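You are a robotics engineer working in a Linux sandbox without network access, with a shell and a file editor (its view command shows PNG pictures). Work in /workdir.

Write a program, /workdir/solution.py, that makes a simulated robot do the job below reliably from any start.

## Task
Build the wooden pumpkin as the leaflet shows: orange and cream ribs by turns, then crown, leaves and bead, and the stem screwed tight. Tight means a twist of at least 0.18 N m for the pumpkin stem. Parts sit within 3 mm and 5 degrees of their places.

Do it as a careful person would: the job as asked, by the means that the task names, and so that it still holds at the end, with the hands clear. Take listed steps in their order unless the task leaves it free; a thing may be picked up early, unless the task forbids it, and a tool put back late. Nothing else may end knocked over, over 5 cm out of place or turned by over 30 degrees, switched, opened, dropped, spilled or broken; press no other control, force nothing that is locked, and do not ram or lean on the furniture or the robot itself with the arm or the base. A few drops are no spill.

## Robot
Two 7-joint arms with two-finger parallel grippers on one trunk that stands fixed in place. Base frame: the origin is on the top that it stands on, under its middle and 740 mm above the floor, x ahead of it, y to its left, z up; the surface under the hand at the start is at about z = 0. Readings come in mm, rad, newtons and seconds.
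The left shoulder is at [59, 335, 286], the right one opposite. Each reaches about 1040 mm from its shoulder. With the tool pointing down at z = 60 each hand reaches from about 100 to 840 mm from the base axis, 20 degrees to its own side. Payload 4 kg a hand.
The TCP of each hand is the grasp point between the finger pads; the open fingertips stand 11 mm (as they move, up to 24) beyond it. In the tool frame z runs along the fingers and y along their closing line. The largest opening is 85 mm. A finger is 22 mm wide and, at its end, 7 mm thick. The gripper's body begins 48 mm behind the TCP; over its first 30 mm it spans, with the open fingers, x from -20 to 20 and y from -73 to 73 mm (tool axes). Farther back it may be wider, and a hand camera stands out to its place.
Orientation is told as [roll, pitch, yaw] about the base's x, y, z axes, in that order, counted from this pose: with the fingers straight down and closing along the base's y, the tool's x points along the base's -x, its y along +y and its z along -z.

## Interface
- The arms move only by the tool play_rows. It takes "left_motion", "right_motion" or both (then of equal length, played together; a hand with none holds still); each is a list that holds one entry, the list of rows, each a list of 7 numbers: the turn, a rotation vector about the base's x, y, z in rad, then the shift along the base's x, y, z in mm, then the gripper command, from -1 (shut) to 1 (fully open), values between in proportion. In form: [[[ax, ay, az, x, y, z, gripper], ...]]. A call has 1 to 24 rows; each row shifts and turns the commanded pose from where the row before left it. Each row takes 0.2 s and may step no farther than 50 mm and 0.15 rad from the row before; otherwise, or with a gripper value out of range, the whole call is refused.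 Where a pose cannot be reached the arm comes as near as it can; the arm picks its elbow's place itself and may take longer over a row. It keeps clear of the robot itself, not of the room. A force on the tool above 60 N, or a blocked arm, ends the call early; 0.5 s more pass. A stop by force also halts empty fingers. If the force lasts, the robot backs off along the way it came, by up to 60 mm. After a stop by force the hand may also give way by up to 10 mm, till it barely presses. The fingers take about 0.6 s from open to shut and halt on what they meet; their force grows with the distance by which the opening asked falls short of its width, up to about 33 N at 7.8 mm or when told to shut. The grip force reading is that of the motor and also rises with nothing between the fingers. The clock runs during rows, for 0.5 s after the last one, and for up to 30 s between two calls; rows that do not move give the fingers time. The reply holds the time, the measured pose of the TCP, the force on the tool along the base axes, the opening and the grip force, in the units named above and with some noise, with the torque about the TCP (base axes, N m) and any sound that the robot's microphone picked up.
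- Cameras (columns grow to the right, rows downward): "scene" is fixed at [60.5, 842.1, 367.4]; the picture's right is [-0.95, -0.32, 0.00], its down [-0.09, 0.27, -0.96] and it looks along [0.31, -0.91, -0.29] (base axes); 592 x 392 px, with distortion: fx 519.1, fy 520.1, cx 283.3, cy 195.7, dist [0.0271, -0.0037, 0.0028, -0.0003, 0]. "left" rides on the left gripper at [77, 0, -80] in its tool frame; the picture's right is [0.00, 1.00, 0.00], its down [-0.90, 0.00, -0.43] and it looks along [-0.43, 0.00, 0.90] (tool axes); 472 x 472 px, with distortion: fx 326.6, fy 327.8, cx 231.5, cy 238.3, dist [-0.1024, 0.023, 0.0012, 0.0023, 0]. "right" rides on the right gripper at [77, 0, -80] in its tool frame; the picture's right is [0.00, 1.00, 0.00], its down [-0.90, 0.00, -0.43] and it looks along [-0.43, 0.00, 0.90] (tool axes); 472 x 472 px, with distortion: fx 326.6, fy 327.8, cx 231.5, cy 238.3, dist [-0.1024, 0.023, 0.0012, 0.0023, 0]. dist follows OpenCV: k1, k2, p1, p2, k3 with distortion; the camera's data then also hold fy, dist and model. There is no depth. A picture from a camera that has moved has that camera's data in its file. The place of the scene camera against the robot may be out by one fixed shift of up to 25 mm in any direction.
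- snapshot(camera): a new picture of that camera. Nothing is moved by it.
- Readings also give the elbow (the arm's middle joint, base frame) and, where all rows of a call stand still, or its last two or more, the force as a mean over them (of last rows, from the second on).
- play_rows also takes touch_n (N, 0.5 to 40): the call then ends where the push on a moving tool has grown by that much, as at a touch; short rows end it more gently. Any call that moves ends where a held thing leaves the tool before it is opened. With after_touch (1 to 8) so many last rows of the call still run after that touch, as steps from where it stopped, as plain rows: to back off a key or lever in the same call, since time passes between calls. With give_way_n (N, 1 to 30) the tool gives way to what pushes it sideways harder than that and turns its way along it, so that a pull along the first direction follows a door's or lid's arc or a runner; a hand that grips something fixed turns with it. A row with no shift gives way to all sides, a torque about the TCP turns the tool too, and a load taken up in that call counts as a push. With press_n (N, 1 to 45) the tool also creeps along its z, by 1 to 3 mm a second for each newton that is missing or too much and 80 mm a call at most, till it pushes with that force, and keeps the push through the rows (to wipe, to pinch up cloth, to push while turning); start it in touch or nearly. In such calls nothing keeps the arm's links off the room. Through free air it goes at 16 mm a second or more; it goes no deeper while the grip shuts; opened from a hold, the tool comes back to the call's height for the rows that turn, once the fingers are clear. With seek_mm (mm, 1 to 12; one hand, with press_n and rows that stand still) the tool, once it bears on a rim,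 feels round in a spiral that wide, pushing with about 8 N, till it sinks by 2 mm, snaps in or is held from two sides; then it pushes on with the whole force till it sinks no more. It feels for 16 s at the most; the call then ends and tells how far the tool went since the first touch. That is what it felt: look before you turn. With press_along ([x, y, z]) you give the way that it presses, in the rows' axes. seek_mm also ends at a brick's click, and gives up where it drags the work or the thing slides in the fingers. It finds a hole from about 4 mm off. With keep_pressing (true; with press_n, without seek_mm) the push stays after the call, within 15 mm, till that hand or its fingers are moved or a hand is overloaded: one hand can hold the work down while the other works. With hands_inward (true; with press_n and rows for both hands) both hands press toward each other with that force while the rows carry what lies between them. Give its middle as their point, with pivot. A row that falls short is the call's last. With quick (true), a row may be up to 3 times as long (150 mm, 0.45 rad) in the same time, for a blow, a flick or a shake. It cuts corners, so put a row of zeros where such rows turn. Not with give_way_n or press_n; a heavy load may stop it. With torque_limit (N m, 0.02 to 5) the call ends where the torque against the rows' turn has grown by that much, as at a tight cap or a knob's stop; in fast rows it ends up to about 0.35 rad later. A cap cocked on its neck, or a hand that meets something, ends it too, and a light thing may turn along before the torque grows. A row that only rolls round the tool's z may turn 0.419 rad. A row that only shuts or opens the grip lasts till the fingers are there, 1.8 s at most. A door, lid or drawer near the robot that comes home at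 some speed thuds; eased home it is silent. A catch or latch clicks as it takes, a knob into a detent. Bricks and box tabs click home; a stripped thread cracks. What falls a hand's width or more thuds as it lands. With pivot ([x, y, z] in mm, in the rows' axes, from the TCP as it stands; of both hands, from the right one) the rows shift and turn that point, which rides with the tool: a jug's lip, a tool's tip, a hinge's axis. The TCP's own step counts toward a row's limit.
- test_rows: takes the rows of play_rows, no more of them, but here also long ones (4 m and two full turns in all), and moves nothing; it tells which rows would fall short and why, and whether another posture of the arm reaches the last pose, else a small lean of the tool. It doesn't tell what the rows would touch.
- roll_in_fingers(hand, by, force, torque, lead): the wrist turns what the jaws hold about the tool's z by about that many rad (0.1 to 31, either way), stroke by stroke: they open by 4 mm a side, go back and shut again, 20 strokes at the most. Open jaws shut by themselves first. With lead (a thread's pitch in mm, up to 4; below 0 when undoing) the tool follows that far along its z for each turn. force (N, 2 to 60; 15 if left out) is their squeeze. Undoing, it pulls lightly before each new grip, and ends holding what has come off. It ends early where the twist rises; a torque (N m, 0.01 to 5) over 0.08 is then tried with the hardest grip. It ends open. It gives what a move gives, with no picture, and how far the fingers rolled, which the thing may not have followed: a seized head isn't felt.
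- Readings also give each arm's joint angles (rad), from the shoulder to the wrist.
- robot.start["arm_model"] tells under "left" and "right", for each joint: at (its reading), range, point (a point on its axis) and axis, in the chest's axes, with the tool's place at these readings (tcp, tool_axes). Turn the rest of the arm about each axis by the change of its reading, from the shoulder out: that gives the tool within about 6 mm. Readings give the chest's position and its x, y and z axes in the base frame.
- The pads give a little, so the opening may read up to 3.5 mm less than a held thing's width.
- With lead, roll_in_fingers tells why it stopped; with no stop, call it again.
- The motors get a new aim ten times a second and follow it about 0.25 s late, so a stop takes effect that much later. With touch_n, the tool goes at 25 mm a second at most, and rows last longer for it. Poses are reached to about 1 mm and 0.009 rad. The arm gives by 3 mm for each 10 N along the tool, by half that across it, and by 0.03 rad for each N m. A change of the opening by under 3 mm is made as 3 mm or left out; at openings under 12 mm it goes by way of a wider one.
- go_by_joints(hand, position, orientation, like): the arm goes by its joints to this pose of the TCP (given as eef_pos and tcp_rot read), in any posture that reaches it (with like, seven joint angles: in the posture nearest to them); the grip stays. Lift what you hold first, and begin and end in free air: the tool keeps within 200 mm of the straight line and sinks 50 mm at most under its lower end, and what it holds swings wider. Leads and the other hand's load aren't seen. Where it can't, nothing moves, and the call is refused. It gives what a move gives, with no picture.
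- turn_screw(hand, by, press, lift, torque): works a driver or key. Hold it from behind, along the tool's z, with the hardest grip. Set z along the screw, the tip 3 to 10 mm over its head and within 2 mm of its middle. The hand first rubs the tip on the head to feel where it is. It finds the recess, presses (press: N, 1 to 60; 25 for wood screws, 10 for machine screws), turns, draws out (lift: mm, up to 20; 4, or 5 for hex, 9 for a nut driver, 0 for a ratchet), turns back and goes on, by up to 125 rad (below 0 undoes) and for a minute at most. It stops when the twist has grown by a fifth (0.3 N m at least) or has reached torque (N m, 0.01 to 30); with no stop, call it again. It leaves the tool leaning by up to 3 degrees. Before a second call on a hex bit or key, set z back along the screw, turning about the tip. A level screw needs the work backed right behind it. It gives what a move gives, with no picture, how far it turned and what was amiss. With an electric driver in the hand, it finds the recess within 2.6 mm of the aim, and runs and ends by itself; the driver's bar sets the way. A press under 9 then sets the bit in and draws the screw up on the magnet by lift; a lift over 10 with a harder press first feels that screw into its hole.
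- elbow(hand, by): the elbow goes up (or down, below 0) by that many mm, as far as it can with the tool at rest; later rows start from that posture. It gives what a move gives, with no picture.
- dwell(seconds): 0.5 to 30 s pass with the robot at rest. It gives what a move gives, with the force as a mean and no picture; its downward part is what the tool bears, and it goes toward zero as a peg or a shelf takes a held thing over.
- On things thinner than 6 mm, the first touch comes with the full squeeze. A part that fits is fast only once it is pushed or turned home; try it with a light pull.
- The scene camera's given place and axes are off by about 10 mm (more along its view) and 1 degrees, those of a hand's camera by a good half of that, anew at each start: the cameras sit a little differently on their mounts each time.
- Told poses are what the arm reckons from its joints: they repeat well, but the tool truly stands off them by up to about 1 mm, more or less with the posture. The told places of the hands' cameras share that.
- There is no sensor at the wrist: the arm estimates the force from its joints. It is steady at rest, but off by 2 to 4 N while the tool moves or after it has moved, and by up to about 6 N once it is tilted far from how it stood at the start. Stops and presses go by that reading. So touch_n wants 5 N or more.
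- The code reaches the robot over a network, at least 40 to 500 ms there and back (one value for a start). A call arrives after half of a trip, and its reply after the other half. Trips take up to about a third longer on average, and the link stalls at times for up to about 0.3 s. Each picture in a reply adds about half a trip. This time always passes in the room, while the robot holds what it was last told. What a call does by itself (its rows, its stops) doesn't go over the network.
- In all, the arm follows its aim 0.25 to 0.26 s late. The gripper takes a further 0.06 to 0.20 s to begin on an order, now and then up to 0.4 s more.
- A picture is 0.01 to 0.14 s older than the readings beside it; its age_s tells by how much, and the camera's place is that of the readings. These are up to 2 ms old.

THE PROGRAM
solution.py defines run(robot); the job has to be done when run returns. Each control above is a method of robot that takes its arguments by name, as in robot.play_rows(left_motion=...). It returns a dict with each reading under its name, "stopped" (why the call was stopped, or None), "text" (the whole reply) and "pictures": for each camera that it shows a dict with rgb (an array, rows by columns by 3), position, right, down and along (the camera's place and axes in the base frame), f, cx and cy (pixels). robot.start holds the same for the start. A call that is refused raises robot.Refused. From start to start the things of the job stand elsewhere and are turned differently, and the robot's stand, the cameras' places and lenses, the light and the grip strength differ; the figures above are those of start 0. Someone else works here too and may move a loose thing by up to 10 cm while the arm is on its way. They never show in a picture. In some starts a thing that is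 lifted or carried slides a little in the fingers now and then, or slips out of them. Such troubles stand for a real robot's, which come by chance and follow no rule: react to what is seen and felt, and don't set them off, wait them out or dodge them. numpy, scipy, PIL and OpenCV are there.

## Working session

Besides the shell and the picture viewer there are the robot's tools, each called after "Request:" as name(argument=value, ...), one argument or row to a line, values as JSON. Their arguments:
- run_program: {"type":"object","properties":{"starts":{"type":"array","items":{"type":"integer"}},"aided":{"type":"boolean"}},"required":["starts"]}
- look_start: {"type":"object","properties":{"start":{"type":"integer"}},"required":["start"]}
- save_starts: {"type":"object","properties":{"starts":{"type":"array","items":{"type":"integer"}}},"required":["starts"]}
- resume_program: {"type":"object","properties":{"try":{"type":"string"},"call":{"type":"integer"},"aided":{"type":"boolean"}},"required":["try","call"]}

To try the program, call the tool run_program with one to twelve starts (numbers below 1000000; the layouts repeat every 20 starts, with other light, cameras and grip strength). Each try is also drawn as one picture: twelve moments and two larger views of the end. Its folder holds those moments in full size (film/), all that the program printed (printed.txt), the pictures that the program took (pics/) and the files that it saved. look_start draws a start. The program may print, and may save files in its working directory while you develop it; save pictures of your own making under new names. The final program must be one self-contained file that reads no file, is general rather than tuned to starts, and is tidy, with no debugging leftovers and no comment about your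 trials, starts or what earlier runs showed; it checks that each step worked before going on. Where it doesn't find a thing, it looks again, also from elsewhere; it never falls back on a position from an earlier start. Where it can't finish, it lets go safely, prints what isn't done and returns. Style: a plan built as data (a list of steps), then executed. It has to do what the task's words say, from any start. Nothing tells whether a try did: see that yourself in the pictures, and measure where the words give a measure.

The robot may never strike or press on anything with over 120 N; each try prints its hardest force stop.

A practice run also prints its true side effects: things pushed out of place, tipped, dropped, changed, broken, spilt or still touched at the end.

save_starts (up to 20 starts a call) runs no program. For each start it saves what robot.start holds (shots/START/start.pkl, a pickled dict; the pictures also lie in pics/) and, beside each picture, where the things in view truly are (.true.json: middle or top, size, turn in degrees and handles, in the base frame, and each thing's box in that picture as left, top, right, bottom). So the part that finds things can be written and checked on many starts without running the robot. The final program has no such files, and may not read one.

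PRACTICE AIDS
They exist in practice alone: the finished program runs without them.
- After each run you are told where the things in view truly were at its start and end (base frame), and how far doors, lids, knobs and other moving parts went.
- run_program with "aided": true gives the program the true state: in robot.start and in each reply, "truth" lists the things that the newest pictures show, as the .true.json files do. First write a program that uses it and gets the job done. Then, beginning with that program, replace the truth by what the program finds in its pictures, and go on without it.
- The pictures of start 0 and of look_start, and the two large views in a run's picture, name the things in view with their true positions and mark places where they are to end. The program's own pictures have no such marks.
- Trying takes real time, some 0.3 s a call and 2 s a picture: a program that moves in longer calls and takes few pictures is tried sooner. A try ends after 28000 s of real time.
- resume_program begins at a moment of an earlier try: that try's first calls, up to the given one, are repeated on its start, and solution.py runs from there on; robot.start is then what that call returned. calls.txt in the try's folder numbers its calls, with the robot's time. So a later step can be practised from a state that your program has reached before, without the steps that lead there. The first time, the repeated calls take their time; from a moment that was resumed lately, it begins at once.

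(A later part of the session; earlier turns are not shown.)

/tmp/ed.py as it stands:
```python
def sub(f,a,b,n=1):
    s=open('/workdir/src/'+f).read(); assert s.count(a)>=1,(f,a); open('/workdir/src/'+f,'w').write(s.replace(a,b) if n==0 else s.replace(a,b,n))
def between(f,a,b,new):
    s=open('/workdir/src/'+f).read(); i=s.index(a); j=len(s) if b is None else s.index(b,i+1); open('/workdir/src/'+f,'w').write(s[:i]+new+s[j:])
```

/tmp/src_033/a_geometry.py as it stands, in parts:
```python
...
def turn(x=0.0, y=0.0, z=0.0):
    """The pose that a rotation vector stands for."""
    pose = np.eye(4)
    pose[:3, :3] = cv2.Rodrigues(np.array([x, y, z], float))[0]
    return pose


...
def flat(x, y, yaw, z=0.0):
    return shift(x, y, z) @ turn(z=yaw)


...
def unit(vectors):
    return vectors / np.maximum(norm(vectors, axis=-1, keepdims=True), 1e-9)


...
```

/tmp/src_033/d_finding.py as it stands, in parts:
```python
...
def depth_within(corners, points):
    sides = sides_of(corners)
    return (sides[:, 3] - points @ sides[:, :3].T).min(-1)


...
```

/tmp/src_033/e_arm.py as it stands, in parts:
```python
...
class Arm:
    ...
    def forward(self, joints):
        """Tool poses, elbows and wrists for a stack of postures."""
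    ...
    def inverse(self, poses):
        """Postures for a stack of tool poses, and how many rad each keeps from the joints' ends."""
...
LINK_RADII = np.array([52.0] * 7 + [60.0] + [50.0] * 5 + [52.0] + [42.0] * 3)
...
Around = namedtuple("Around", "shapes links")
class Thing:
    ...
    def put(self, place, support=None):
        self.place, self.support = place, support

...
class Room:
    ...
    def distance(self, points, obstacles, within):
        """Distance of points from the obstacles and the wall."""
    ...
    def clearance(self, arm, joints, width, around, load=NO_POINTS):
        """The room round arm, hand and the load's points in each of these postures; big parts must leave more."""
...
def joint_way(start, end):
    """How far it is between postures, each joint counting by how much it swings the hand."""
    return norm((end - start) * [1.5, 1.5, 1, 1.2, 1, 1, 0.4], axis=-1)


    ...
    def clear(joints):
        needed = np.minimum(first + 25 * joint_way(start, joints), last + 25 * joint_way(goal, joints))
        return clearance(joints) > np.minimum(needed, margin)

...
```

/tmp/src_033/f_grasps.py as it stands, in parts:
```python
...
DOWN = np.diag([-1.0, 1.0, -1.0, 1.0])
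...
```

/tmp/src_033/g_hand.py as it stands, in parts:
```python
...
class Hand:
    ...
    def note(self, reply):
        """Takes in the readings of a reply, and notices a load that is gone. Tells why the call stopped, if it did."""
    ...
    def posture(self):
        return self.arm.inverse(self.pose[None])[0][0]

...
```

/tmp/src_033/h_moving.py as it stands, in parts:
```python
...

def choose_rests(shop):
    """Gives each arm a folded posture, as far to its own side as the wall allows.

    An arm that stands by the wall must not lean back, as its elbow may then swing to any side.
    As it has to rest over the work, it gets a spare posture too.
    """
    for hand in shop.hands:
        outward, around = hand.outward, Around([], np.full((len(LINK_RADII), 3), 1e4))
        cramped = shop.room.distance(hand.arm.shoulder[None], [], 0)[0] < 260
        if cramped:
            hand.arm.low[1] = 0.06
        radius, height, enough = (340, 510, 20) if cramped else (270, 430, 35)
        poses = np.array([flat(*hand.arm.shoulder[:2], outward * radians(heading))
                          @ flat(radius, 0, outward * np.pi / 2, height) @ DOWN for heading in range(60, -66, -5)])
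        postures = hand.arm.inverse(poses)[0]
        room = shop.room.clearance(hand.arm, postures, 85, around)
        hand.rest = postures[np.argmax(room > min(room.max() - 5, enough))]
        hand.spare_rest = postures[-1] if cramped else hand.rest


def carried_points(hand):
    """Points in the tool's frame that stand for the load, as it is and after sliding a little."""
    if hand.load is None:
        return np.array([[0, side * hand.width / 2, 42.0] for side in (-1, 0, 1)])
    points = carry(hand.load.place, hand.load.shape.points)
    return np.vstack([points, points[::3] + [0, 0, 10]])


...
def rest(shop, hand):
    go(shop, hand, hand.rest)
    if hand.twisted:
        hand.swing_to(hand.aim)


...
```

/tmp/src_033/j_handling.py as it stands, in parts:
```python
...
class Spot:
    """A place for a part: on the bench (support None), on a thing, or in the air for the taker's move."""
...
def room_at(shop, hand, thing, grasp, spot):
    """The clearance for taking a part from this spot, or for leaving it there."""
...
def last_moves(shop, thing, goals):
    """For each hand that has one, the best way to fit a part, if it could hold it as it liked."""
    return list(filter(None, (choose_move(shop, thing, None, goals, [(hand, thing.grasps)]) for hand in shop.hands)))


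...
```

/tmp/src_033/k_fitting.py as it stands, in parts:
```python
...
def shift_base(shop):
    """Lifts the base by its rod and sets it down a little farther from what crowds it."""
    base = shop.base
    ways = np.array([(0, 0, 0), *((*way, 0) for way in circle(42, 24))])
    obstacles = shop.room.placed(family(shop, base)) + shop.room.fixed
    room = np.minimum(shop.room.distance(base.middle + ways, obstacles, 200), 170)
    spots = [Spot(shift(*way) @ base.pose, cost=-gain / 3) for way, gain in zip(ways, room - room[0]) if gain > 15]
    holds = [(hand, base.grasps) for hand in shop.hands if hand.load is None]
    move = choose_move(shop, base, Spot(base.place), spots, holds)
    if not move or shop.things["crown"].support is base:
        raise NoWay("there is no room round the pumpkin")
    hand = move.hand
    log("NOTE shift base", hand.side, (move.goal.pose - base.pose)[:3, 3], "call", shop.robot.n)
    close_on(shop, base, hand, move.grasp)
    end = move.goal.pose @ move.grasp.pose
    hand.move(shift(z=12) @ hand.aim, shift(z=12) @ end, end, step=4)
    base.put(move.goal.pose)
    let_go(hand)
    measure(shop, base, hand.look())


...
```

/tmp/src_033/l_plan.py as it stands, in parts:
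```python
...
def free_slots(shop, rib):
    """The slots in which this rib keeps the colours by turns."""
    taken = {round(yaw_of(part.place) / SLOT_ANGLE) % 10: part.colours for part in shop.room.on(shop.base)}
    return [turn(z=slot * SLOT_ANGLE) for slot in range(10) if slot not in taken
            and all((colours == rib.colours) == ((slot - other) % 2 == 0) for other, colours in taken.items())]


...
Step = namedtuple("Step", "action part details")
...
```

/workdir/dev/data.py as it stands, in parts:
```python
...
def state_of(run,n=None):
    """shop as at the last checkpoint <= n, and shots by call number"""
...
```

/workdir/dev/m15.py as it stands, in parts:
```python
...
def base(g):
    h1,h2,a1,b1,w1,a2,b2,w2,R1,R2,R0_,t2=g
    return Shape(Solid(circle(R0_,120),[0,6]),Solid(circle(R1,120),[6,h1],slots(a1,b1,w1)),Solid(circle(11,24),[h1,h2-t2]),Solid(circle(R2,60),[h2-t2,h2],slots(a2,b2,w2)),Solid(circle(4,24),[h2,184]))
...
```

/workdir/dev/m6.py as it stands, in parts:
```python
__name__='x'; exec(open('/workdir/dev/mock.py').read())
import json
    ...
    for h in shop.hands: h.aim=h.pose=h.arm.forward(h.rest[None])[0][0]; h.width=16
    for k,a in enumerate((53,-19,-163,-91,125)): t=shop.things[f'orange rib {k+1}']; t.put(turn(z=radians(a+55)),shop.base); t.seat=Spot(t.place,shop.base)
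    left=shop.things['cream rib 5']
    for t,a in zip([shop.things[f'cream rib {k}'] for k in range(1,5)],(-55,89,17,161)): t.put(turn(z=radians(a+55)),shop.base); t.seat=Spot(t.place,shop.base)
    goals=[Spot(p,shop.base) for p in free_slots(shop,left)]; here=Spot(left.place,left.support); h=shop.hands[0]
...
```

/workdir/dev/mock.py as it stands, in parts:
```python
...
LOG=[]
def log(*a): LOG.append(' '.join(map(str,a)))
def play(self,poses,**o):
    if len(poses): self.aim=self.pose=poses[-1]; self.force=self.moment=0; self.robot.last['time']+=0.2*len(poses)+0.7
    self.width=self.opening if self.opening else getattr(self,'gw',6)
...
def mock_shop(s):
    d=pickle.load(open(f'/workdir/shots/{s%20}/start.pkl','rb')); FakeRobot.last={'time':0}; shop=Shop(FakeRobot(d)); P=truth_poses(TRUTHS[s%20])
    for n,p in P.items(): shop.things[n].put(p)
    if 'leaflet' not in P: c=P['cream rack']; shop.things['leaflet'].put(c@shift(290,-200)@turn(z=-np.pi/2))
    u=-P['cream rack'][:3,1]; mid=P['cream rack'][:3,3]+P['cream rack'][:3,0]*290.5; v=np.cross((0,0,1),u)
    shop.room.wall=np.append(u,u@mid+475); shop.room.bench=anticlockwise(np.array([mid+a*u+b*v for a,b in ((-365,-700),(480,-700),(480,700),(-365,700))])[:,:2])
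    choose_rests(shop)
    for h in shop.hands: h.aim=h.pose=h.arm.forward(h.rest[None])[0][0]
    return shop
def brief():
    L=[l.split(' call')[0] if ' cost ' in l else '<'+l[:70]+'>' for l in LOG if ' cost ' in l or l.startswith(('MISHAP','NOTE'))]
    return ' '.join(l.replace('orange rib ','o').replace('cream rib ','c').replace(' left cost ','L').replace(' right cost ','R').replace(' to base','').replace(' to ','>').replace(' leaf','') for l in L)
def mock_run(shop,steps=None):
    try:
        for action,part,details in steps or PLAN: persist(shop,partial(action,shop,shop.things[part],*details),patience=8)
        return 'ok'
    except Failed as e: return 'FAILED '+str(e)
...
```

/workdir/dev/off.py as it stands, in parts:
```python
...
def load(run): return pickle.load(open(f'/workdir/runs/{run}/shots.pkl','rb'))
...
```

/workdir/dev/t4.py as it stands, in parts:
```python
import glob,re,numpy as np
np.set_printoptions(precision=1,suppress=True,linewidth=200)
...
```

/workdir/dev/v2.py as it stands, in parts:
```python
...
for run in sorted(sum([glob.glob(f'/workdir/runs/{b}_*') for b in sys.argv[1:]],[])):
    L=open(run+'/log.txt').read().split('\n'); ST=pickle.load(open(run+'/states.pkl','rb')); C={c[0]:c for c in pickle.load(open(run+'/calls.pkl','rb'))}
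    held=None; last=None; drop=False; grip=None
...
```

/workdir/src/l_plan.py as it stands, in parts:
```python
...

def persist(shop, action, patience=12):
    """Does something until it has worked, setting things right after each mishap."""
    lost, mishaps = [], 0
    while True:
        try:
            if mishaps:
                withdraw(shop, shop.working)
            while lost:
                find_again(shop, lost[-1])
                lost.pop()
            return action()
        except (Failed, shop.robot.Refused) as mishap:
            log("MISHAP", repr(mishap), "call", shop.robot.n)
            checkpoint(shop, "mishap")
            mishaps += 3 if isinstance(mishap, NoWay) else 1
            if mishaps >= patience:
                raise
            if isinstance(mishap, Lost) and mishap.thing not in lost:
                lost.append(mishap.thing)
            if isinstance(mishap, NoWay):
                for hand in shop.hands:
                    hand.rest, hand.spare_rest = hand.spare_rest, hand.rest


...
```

```bash
cd /workdir && cat > dev/m7.py <<'EOF'
__name__='x'; exec(open('/workdir/dev/mock.py').read())
import glob
def setup():
    LOG.clear(); shop=mock_shop(3); shop.base.put(flat(141,-134,radians(-55)))
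    for h in shop.hands: h.width=16; h.elbow=h.arm.forward(h.rest[None])[1][0]
    for k,a in enumerate((53,-19,-163,-91,125)): t=shop.things[f'orange rib {k+1}']; t.put(turn(z=radians(a+55)),shop.base); t.seat=Spot(t.place,shop.base)
    for t,a in zip([shop.things[f'cream rib {k}'] for k in range(1,5)],(-55,89,17,161)): t.put(turn(z=radians(a+55)),shop.base); t.seat=Spot(t.place,shop.base)
    return shop,shop.things['cream rib 5']
if len(sys.argv)<2:
  shop,left=setup(); h,o=shop.hands; print(o.elbow,o.rest); e0=o.elbow.copy(); goals=[Spot(p,shop.base) for p in free_slots(shop,left)];here=Spot(left.place,left.support)
  for d in ((0,0,0),(30,20,0),(60,35,0),(100,60,0),(-60,-35,0),(0,50,0)):
    o.elbow=e0+d; print(d,[(round(float(room_at(shop,h,left,g,here)),1),round(float(room_at(shop,h,left,g,goals[0])),1)) for g in left.grasps if g.fits][:10:4],[(m.hand.side,round(m.cost,1)) for m in last_moves(shop,left,goals)])
  S=[]
  for r in sorted(glob.glob('/workdir/runs/030_*'))[:8]:
    sh,_=state_of(os.path.basename(r)); C=pickle.load(open(r+'/calls.pkl','rb'))
    for c in C[100::40]:
        for hh in sh.hands:
            hh.load=None; hh.note({**c[3],'stopped':None})
            if joint_way(hh.posture,hh.rest)<.05: S.append(norm(hh.elbow-hh.arm.forward(hh.posture[None])[1][0]))
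  print(len(S),np.quantile(S,[.1,.5,.75,.9,.97,1]))
EOF
export OMP_NUM_THREADS=1; sed -i 's/^import glob$/import glob,os/' dev/m7.py; timeout 550 python dev/m7.py
```

```text
[  38.91 -293.2   704.32] [-1.05 -0.1  -0.    1.56 -0.    1.68 -1.57]
(0, 0, 0) [(20.1, -15.0), (-1.0, 7.5), (-1.0, 3.2)] [('left', np.float64(2.9)), ('right', np.float64(4.3))]
(30, 20, 0) [(20.1, -16.4), (-1.0, 7.5), (-1.0, 3.2)] [('left', np.float64(2.9)), ('right', np.float64(4.3))]
(60, 35, 0) [(5.5, -29.8), (-1.0, 7.5), (-1.0, 3.2)] [('left', np.float64(2.9)), ('right', np.float64(4.3))]
(100, 60, 0) [(-21.0, -46.0), (-1.0, -4.9), (-1.0, 3.2)] [('left', np.float64(7.5)), ('right', np.float64(4.3))]
(-60, -35, 0) [(20.1, 4.9), (-1.0, 7.5), (-1.0, 3.2)] [('left', np.float64(2.9)), ('right', np.float64(4.3))]
(0, 50, 0) [(20.1, -25.6), (-1.0, 7.5), (-1.0, 3.2)] [('left', np.float64(2.9)), ('right', np.float64(4.3))]
160 [  3.45  18.17  38.72  74.23 102.42 162.63]
```

View /workdir/runs/033_start263/film/11_1255s.png

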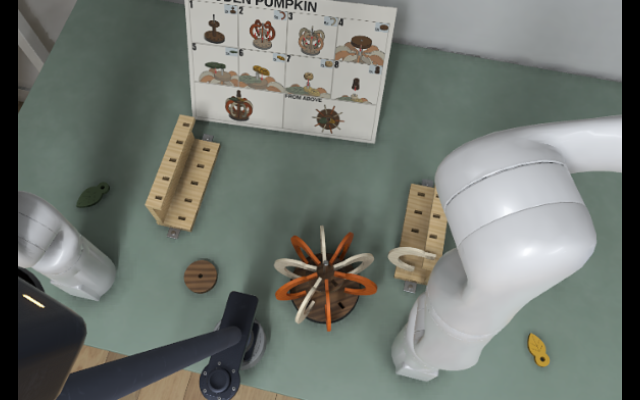

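```bash
cd /workdir && python - <<'EOF'
exec(open('/workdir/dev/ed.py').read())
between('h_moving.py','def choose_rests(','def carried_points(','''def outermost(shop, hand, radius, height, enough, overhang=np.inf):
    """Of postures in a fan round the shoulder: the one farthest to the arm's own side with room, and the innermost."""
    poses = np.array([flat(*hand.arm.shoulder[:2], hand.outward * radians(heading))
                      @ flat(radius, 0, hand.outward * np.pi / 2, height) @ DOWN for heading in range(60, -66, -5)])
    postures = hand.arm.inverse(poses)[0]
    room = shop.room.clearance(hand.arm, postures, 85, Around([], np.full((len(LINK_RADII), 3), 1e4)))
    room[depth_within(shop.room.bench, poses[:, :3, 3]) < -overhang] = -np.inf
    return postures[np.argmax(room >= min(room.max() - 5, enough))], postures[-1]


def choose_rests(shop):
    """Gives each arm a folded posture to rest in, and a spare one for when it is in the other's way there.

    An arm that stands by the wall must not lean back, as its elbow may then swing to any side.
    """
    for hand in shop.hands:
        if shop.room.distance(hand.arm.shoulder[None], [], 0)[0] < 260:
            hand.arm.low[1] = 0.06
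            hand.rest, hand.spare_rest = outermost(shop, hand, 340, 510, 20)
        else:
            hand.rest, hand.spare_rest = outermost(shop, hand, 270, 430, 35)[0], outermost(shop, hand, 500, 430, 35, 50)[0]


''')
sub('h_moving.py','''            hand.rest, hand.spare_rest = outermost(shop, hand, 270, 430, 35)[0], outermost(shop, hand, 500, 430, 35, 50)[0]
''','''            hand.rest = outermost(shop, hand, 270, 430, 35)[0]
            hand.spare_rest = outermost(shop, hand, 500, 430, 35, overhang=50)[0]
''')
sub('k_fitting.py','if gain > 15]','if gain > 5]')
s=open('dev/mock.py').read()
s=s.replace("self.force=self.moment=0;","self.elbow=stray_elbow(self); self.force=self.moment=0;")
s=s.replace("def play(self","""STRAY=[0.0]; _r=np.random.default_rng(1)
def stray_elbow(h):
    _,(e,),(w,)=h.arm.forward(h.posture[None]); return e+unit(np.cross(w-h.arm.shoulder,(0,0,1)))*STRAY[0]*_r.normal()
def play(self""")
s=s.replace("h.aim=h.pose=h.arm.forward(h.rest[None])[0][0]\n","h.aim=h.pose=h.arm.forward(h.rest[None])[0][0]; h.elbow=stray_elbow(h)\n").replace("patience=8","patience=12")
open('dev/mock.py','w').write(s)
EOF
cat > dev/m8.py <<'EOF'
__name__='x'; import sys; sys.argv.append('x'); exec(open('/workdir/dev/m7.py').read())
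for s in range(20):
    shop=mock_shop(s); print(s,[(h.arm.forward(h.rest[None])[0][0][:2,3].round(),h.arm.forward(h.spare_rest[None])[0][0][:2,3].round(),h.spare_rest[1].round(2)) for h in shop.hands])
for d in ((0,0,0),(60,35,0),(100,60,0),(140,60,0)):
    shop,left=setup(); shop.hands[1].elbow+=d; print(d,mock_run(shop,[Step(bring,left.name,[free_slots])]),brief(),flush=True)
EOF
export OMP_NUM_THREADS=1; timeout 550 python dev/m8.py
```

```text
0 [(array([195., 564.]), array([310., 763.]), np.float64(0.49)), (array([ 195., -564.]), array([ 414., -684.]), np.float64(0.49))]
1 [(array([195., 564.]), array([310., 763.]), np.float64(0.49)), (array([ 195., -564.]), array([ 413., -683.]), np.float64(0.49))]
2 [(array([195., 564.]), array([310., 763.]), np.float64(0.49)), (array([ 195., -564.]), array([ 414., -683.]), np.float64(0.49))]
3 [(array([195., 564.]), array([414., 684.]), np.float64(0.49)), (array([ 195., -564.]), array([ 310., -763.]), np.float64(0.49))]
4 [(array([195., 564.]), array([347., 740.]), np.float64(0.49)), (array([ 195., -564.]), array([ 347., -740.]), np.float64(0.49))]
5 [(array([195., 564.]), array([310., 763.]), np.float64(0.49)), (array([ 195., -564.]), array([ 552., -417.]), np.float64(0.49))]
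6 [(array([380., 214.]), array([204.,  22.]), np.float64(0.11)), (array([ 195., -564.]), array([ 543., -459.]), np.float64(0.49))]
7 [(array([329., 307.]), array([513., 119.]), np.float64(0.49)), (array([ 195., -564.]), array([ 347., -739.]), np.float64(0.49))]
8 [(array([195., 564.]), array([310., 763.]), np.float64(0.49)), (array([ 195., -564.]), array([ 552., -417.]), np.float64(0.49))]
9 [(array([195., 564.]), array([310., 763.]), np.float64(0.49)), (array([ 195., -564.]), array([ 552., -417.]), np.float64(0.49))]
10 [(array([195., 564.]), array([347., 739.]), np.float64(0.49)), (array([ 329., -307.]), array([ 513., -119.]), np.float64(0.49))]
11 [(array([195., 564.]), array([310., 763.]), np.float64(0.49)), (array([ 195., -564.]), array([ 414., -684.]), np.float64(0.49))]
12 [(array([195., 564.]), array([493., 580.]), np.float64(0.49)), (array([ 195., -564.]), array([ 310., -763.]), np.float64(0.49))]
13 [(array([195., 564.]), array([310., 763.]), np.float64(0.49)), (array([ 195., -564.]), array([ 552., -417.]), np.float64(0.49))]
14 [(array([195., 564.]), array([310., 763.]), np.float64(0.49)), (array([ 195., -564.]), array([ 414., -684.]), np.float64(0.49))]
15 [(array([329., 306.]), array([513., 119.]), np.float64(0.49)), (array([ 195., -564.]), array([ 347., -740.]), np.float64(0.49))]
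16 [(array([195., 564.]), array([310., 763.]), np.float64(0.49)), (array([ 195., -564.]), array([ 552., -417.]), np.float64(0.49))]
17 [(array([195., 564.]), array([347., 740.]), np.float64(0.49)), (array([ 329., -306.]), array([ 513., -119.]), np.float64(0.49))]
18 [(array([195., 564.]), array([347., 740.]), np.float64(0.49)), (array([ 329., -306.]), array([ 513., -119.]), np.float64(0.49))]
19 [(array([380., 214.]), array([204.,  22.]), np.float64(0.11)), (array([ 195., -564.]), array([ 543., -459.]), np.float64(0.49))]
(0, 0, 0) ok <NOTE shift base left [36.37 21.    0.  ] call 0> c5L3.64
(60, 35, 0) ok <NOTE shift base left [36.37 21.    0.  ] call 0> <NOTE shift base left [36.37 21.    0.  ] call 0> c5L5.12
(100, 60, 0) ok <NOTE shift base left [36.37 21.    0.  ] call 0> <NOTE shift base left [36.37 21.    0.  ] call 0> <NOTE shift base left [29.7 29.7  0. ] call 0> <MISHAP NoWay('no hand has a way>bring the c5') call 0> c5L3.4
(140, 60, 0) ok <NOTE shift base left [36.37 21.    0.  ] call 0> <NOTE shift base left [36.37 21.    0.  ] call 0> <NOTE shift base left [29.7 29.7  0. ] call 0> <MISHAP NoWay('no hand has a way>bring the c5') call 0> c5L3.4
```

```bash
cd /workdir; ls; wc -l src/*; cat dev/final.sh; cat src/h_moving.py
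```

```text
__pycache__
dev
mont.py
pics
runs
shots
solution.py
src
start0
tab.py
   235 src/a_geometry.py
   100 src/b_kit.py
   177 src/c_vision.py
   143 src/d_finding.py
    76 src/d_finding_loose.py
   222 src/e_arm.py
    85 src/f_grasps.py
   114 src/g_hand.py
   172 src/h_moving.py
   185 src/i_watching.py
   226 src/j_finding_again.py
   224 src/j_handling.py
   374 src/k_fitting.py
   121 src/l_plan.py
  2454 total
cd /workdir; cat src/*.py | grep -Ev '^ *(log|checkpoint)\(' > ${1:-solution.py}; python -m py_compile ${1:-solution.py} && awk 'length($0)>120{print "LONG",NR}' ${1:-solution.py}


# ------------------------------------------------------------------ the shop, and moving about in it

class Shop:
    """The robot, the kit and what is known of where everything is."""

    def __init__(self, robot):
        self.robot = robot
        self.hands = [Hand(robot, side) for side in ("left", "right")]
        self.working = self.hands[0]
        things = [Thing("leaflet", LEAFLET, ["paper"]), Thing("base", BASE, ["walnut"], rod_grasps()),
                  Thing("crown", CROWN, ["walnut"], disc_grasps(66)), Thing("bead", BEAD, ["beech"], disc_grasps(28)),
                  Thing("large leaf", LARGE_LEAF, ["green"], leaf_grasps(LARGE_LEAF)),
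                  Thing("small leaf", SMALL_LEAF, ["yellow"], leaf_grasps(SMALL_LEAF)),
                  Thing("stem", STEM, ["bark"], stem_grasps(), [STEM_LYING, np.eye(4)])]
        for colour, shown in (("orange", ["orange"]), ("cream", ["cream", "beech"])):
            things.append(rack := Thing(f"{colour} rack", RACK, shown))
            for number, seat in enumerate(RACK_SEATS, 1):
                things.append(rib := Thing(f"{colour} rib {number}", RIB, [colour], rib_grasps(), RIB_LYING))
                rib.put(seat, rack)
        self.things = {thing.name: thing for thing in things}
        self.base = self.things["base"]
        self.room = Room([hand.arm for hand in self.hands], things)

    def other(self, hand):
        return self.hands[hand is self.hands[0]]

    def around(self, hand, without=(), posture=None):
        """What a hand must keep clear of. The other arm rests, unless it holds something or has a posture given."""
        other = self.other(hand)
        if posture is None:
            posture = other.posture if other.load and other.load not in without else other.rest
        there = joint_way(posture, other.posture) < 0.05
        (tool,), (links,) = other.arm.links(posture[None], other.elbow if there else None)
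        shapes = self.room.placed(without) + self.room.unsure + [(hand_shape(round(other.width)), tool)]
        if other.load and other.load not in without:
            shapes.append((other.load.shape, tool @ other.load.place))
        return Around(shapes, links)


def outermost(shop, hand, radius, height, enough, overhang=np.inf):
    """Of postures in a fan round the shoulder: the one farthest to the arm's own side with room, and the innermost."""
    poses = np.array([flat(*hand.arm.shoulder[:2], hand.outward * radians(heading))
                      @ flat(radius, 0, hand.outward * np.pi / 2, height) @ DOWN for heading in range(60, -66, -5)])
    postures = hand.arm.inverse(poses)[0]
    room = shop.room.clearance(hand.arm, postures, 85, Around([], np.full((len(LINK_RADII), 3), 1e4)))
    room[depth_within(shop.room.bench, poses[:, :3, 3]) < -overhang] = -np.inf
    return postures[np.argmax(room >= min(room.max() - 5, enough))], postures[-1]


def choose_rests(shop):
    """Gives each arm a folded posture to rest in, and a spare one for when it is in the other's way there.

    An arm that stands by the wall must not lean back, as its elbow may then swing to any side.
    """
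    for hand in shop.hands:
        if shop.room.distance(hand.arm.shoulder[None], [], 0)[0] < 260:
            hand.arm.low[1] = 0.06
            hand.rest, hand.spare_rest = outermost(shop, hand, 340, 510, 20)
        else:
            hand.rest = outermost(shop, hand, 270, 430, 35)[0]
            hand.spare_rest = outermost(shop, hand, 500, 430, 35, overhang=50)[0]


def carried_points(hand):
    """Points in the tool's frame that stand for the load, as it is and after sliding a little."""
    if hand.load is None:
        return np.array([[0, side * hand.width / 2, 42.0] for side in (-1, 0, 1)])
    points = carry(hand.load.place, hand.load.shape.points)
    return np.vstack([points, points[::3] + [0, 0, 10]])


def go(shop, hand, goal):
    """Takes the hand by a clear way to a posture, with the other arm where it is; if need be, by way of its rest."""
    around, load = shop.around(hand, posture=shop.other(hand).posture), carried_points(hand)
    clearance = partial(shop.room.clearance, hand.arm, width=hand.width, around=around, load=load)
    for tries in range(5):
        if apart(hand.pose, hand.arm.forward(goal[None])[0][0]) < 5:
            return
        if tries > 1:
            hand.raise_elbow()
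        routes = ([free_way(hand.arm, *leg, clearance, margin) for leg in zip(stops, stops[1:])]
                  for stops in ([hand.posture, goal], [hand.posture, hand.rest, goal]) for margin in (20, 11, 5))
        legs = next((legs for legs in routes if all(legs)), None)
        if legs is None or tries == 4:
            raise NoWay(f"the {hand.side} hand has no clear way")
        if stopped := hand.follow(sum(legs, [])):
            raise NoWay(stopped)


def rest(shop, hand):
    go(shop, hand, hand.rest)
    if hand.twisted:
        hand.swing_to(hand.aim)


def travel(shop, hand, pose):
    """Takes the hand to a pose. The other arm first gets out of the way, unless it holds something."""
    other = shop.other(hand)
    if other.load is None:
        try:
            rest(shop, other)
        except NoWay:
            go(shop, hand, hand.rest)
            rest(shop, other)
        shop.working = hand
    if hand.twisted and hand.load is None:
        rest(shop, hand)
    go(shop, hand, hand.arm.inverse(pose[None])[0][0])


def room_along(shop, hand, corners, width, around, load=NO_POINTS):
    """The clearance of a hand that goes straight through these poses; below zero if it can't."""
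    joints, slack = hand.arm.inverse(pose_line(corners, 15.0))
    if slack.min() < 0 or np.abs(np.diff(joints, axis=0)).max(initial=0) > 0.6:
        return -1.0
    return shop.room.clearance(hand.arm, joints, width, around, load).min()


def effort(hand, poses):
    """How awkward each of these poses is for the hand, infinite if it is out of reach; and the postures."""
    joints, slack = hand.arm.inverse(poses)
    stretch = norm(poses[:, :2, 3] - hand.arm.shoulder[:2], axis=1)
    lowest = carry(poses, [(102, 0, -85), (-57, 0, -86), (0, 0, -200)])[..., 2].min(1)
    cost = (4 * np.maximum(0.3 - slack, 0) + (np.maximum(stretch - 400, 0) / 200) ** 2
            + 12 * np.maximum(np.abs(joints[:, 0]) - 2.1, 0))
    return np.where((slack > 0.02) & (lowest > 9), cost, np.inf), joints


# The ways to hold the tool for a picture: its heading and how it leans forward and aside, in degrees.
VIEW_ANGLES = np.array([*itertools.product(range(0, 360, 20), (-40, -20, 0, 20, 40), (-20, 0, 20))])
VIEW_TURNS = np.array([turn(z=heading) @ turn(aside, ahead) @ DOWN for heading, ahead, aside in radians(VIEW_ANGLES)])


def leaning(lean=(0, 0), unlike=()):
    """The wish for a view with the tool leaning about so, and from another side than in the given views."""
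    def cost(cameras):
        likeness = [np.exp(-(norm(cameras[:, :3, :3] - view.told[:3, :3], axis=(1, 2)) / 1.2) ** 2) for view in unlike]
        return norm(VIEW_ANGLES[:, 1:] - lean, axis=1) / 15 + 2.5 * sum(likeness)
    return cost


def viewpoints(shop, hand, point, distance, wish, without):
    """The best clear poses from which a hand sees a point, each with its cost."""
    cameras, poses = VIEW_TURNS @ hand.camera, VIEW_TURNS.copy()
    eyes = point - distance * cameras[:, :3, :3] @ unit(np.array([0, -0.15, 1]))
    poses[:, :3, 3] = eyes - cameras[:, :3, 3]
    costs, joints = effort(hand, poses)
    costs += wish(cameras) + 0.5 * joint_way(joints, hand.posture) + (hand is not shop.working)
    spots = point + np.array([(0, 0, 8), (25, 0, 8), (-25, 0, 8), (0, 25, 8), (0, -25, 8)])
    screens, around, found = shop.room.placed(without) + shop.room.fixed, shop.around(hand), []
    for k in np.argsort(costs)[:np.isfinite(costs).sum()]:
        if sum(cost < costs[k] for cost, *_ in found) >= 3:
            break
        if shop.room.clearance(hand.arm, joints[k:k + 1], hand.width, around, carried_points(hand))[0] > 15:
            hidden = np.any([shape.hides(place, spots, eyes[k], 2.0) for shape, place in screens], 0).mean()
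            way = shop.room.clearance(hand.arm, joint_line(hand.posture, joints[k], 0.5), hand.width, around)
            found.append((costs[k] + 6 * hidden + max(-way.min(), 0) / 25, hand, poses[k]))
    return found


def look_at(shop, point, distance, wish=leaning(), hands=None, without=()):
    """Takes a picture of a point from a clear place, with a free hand; from a little farther off if it must be."""
    for farther in (1.0, 1.2):
        options = [option for hand in hands or [hand for hand in shop.hands if hand.load is None]
                   for option in viewpoints(shop, hand, point, farther * distance, wish, without)]
        for _, hand, pose in sorted(options, key=lambda option: option[0])[:3]:
            with suppress(NoWay):
                travel(shop, hand, pose)
                return hand.look()
    raise NoWay("no hand can look there")
```

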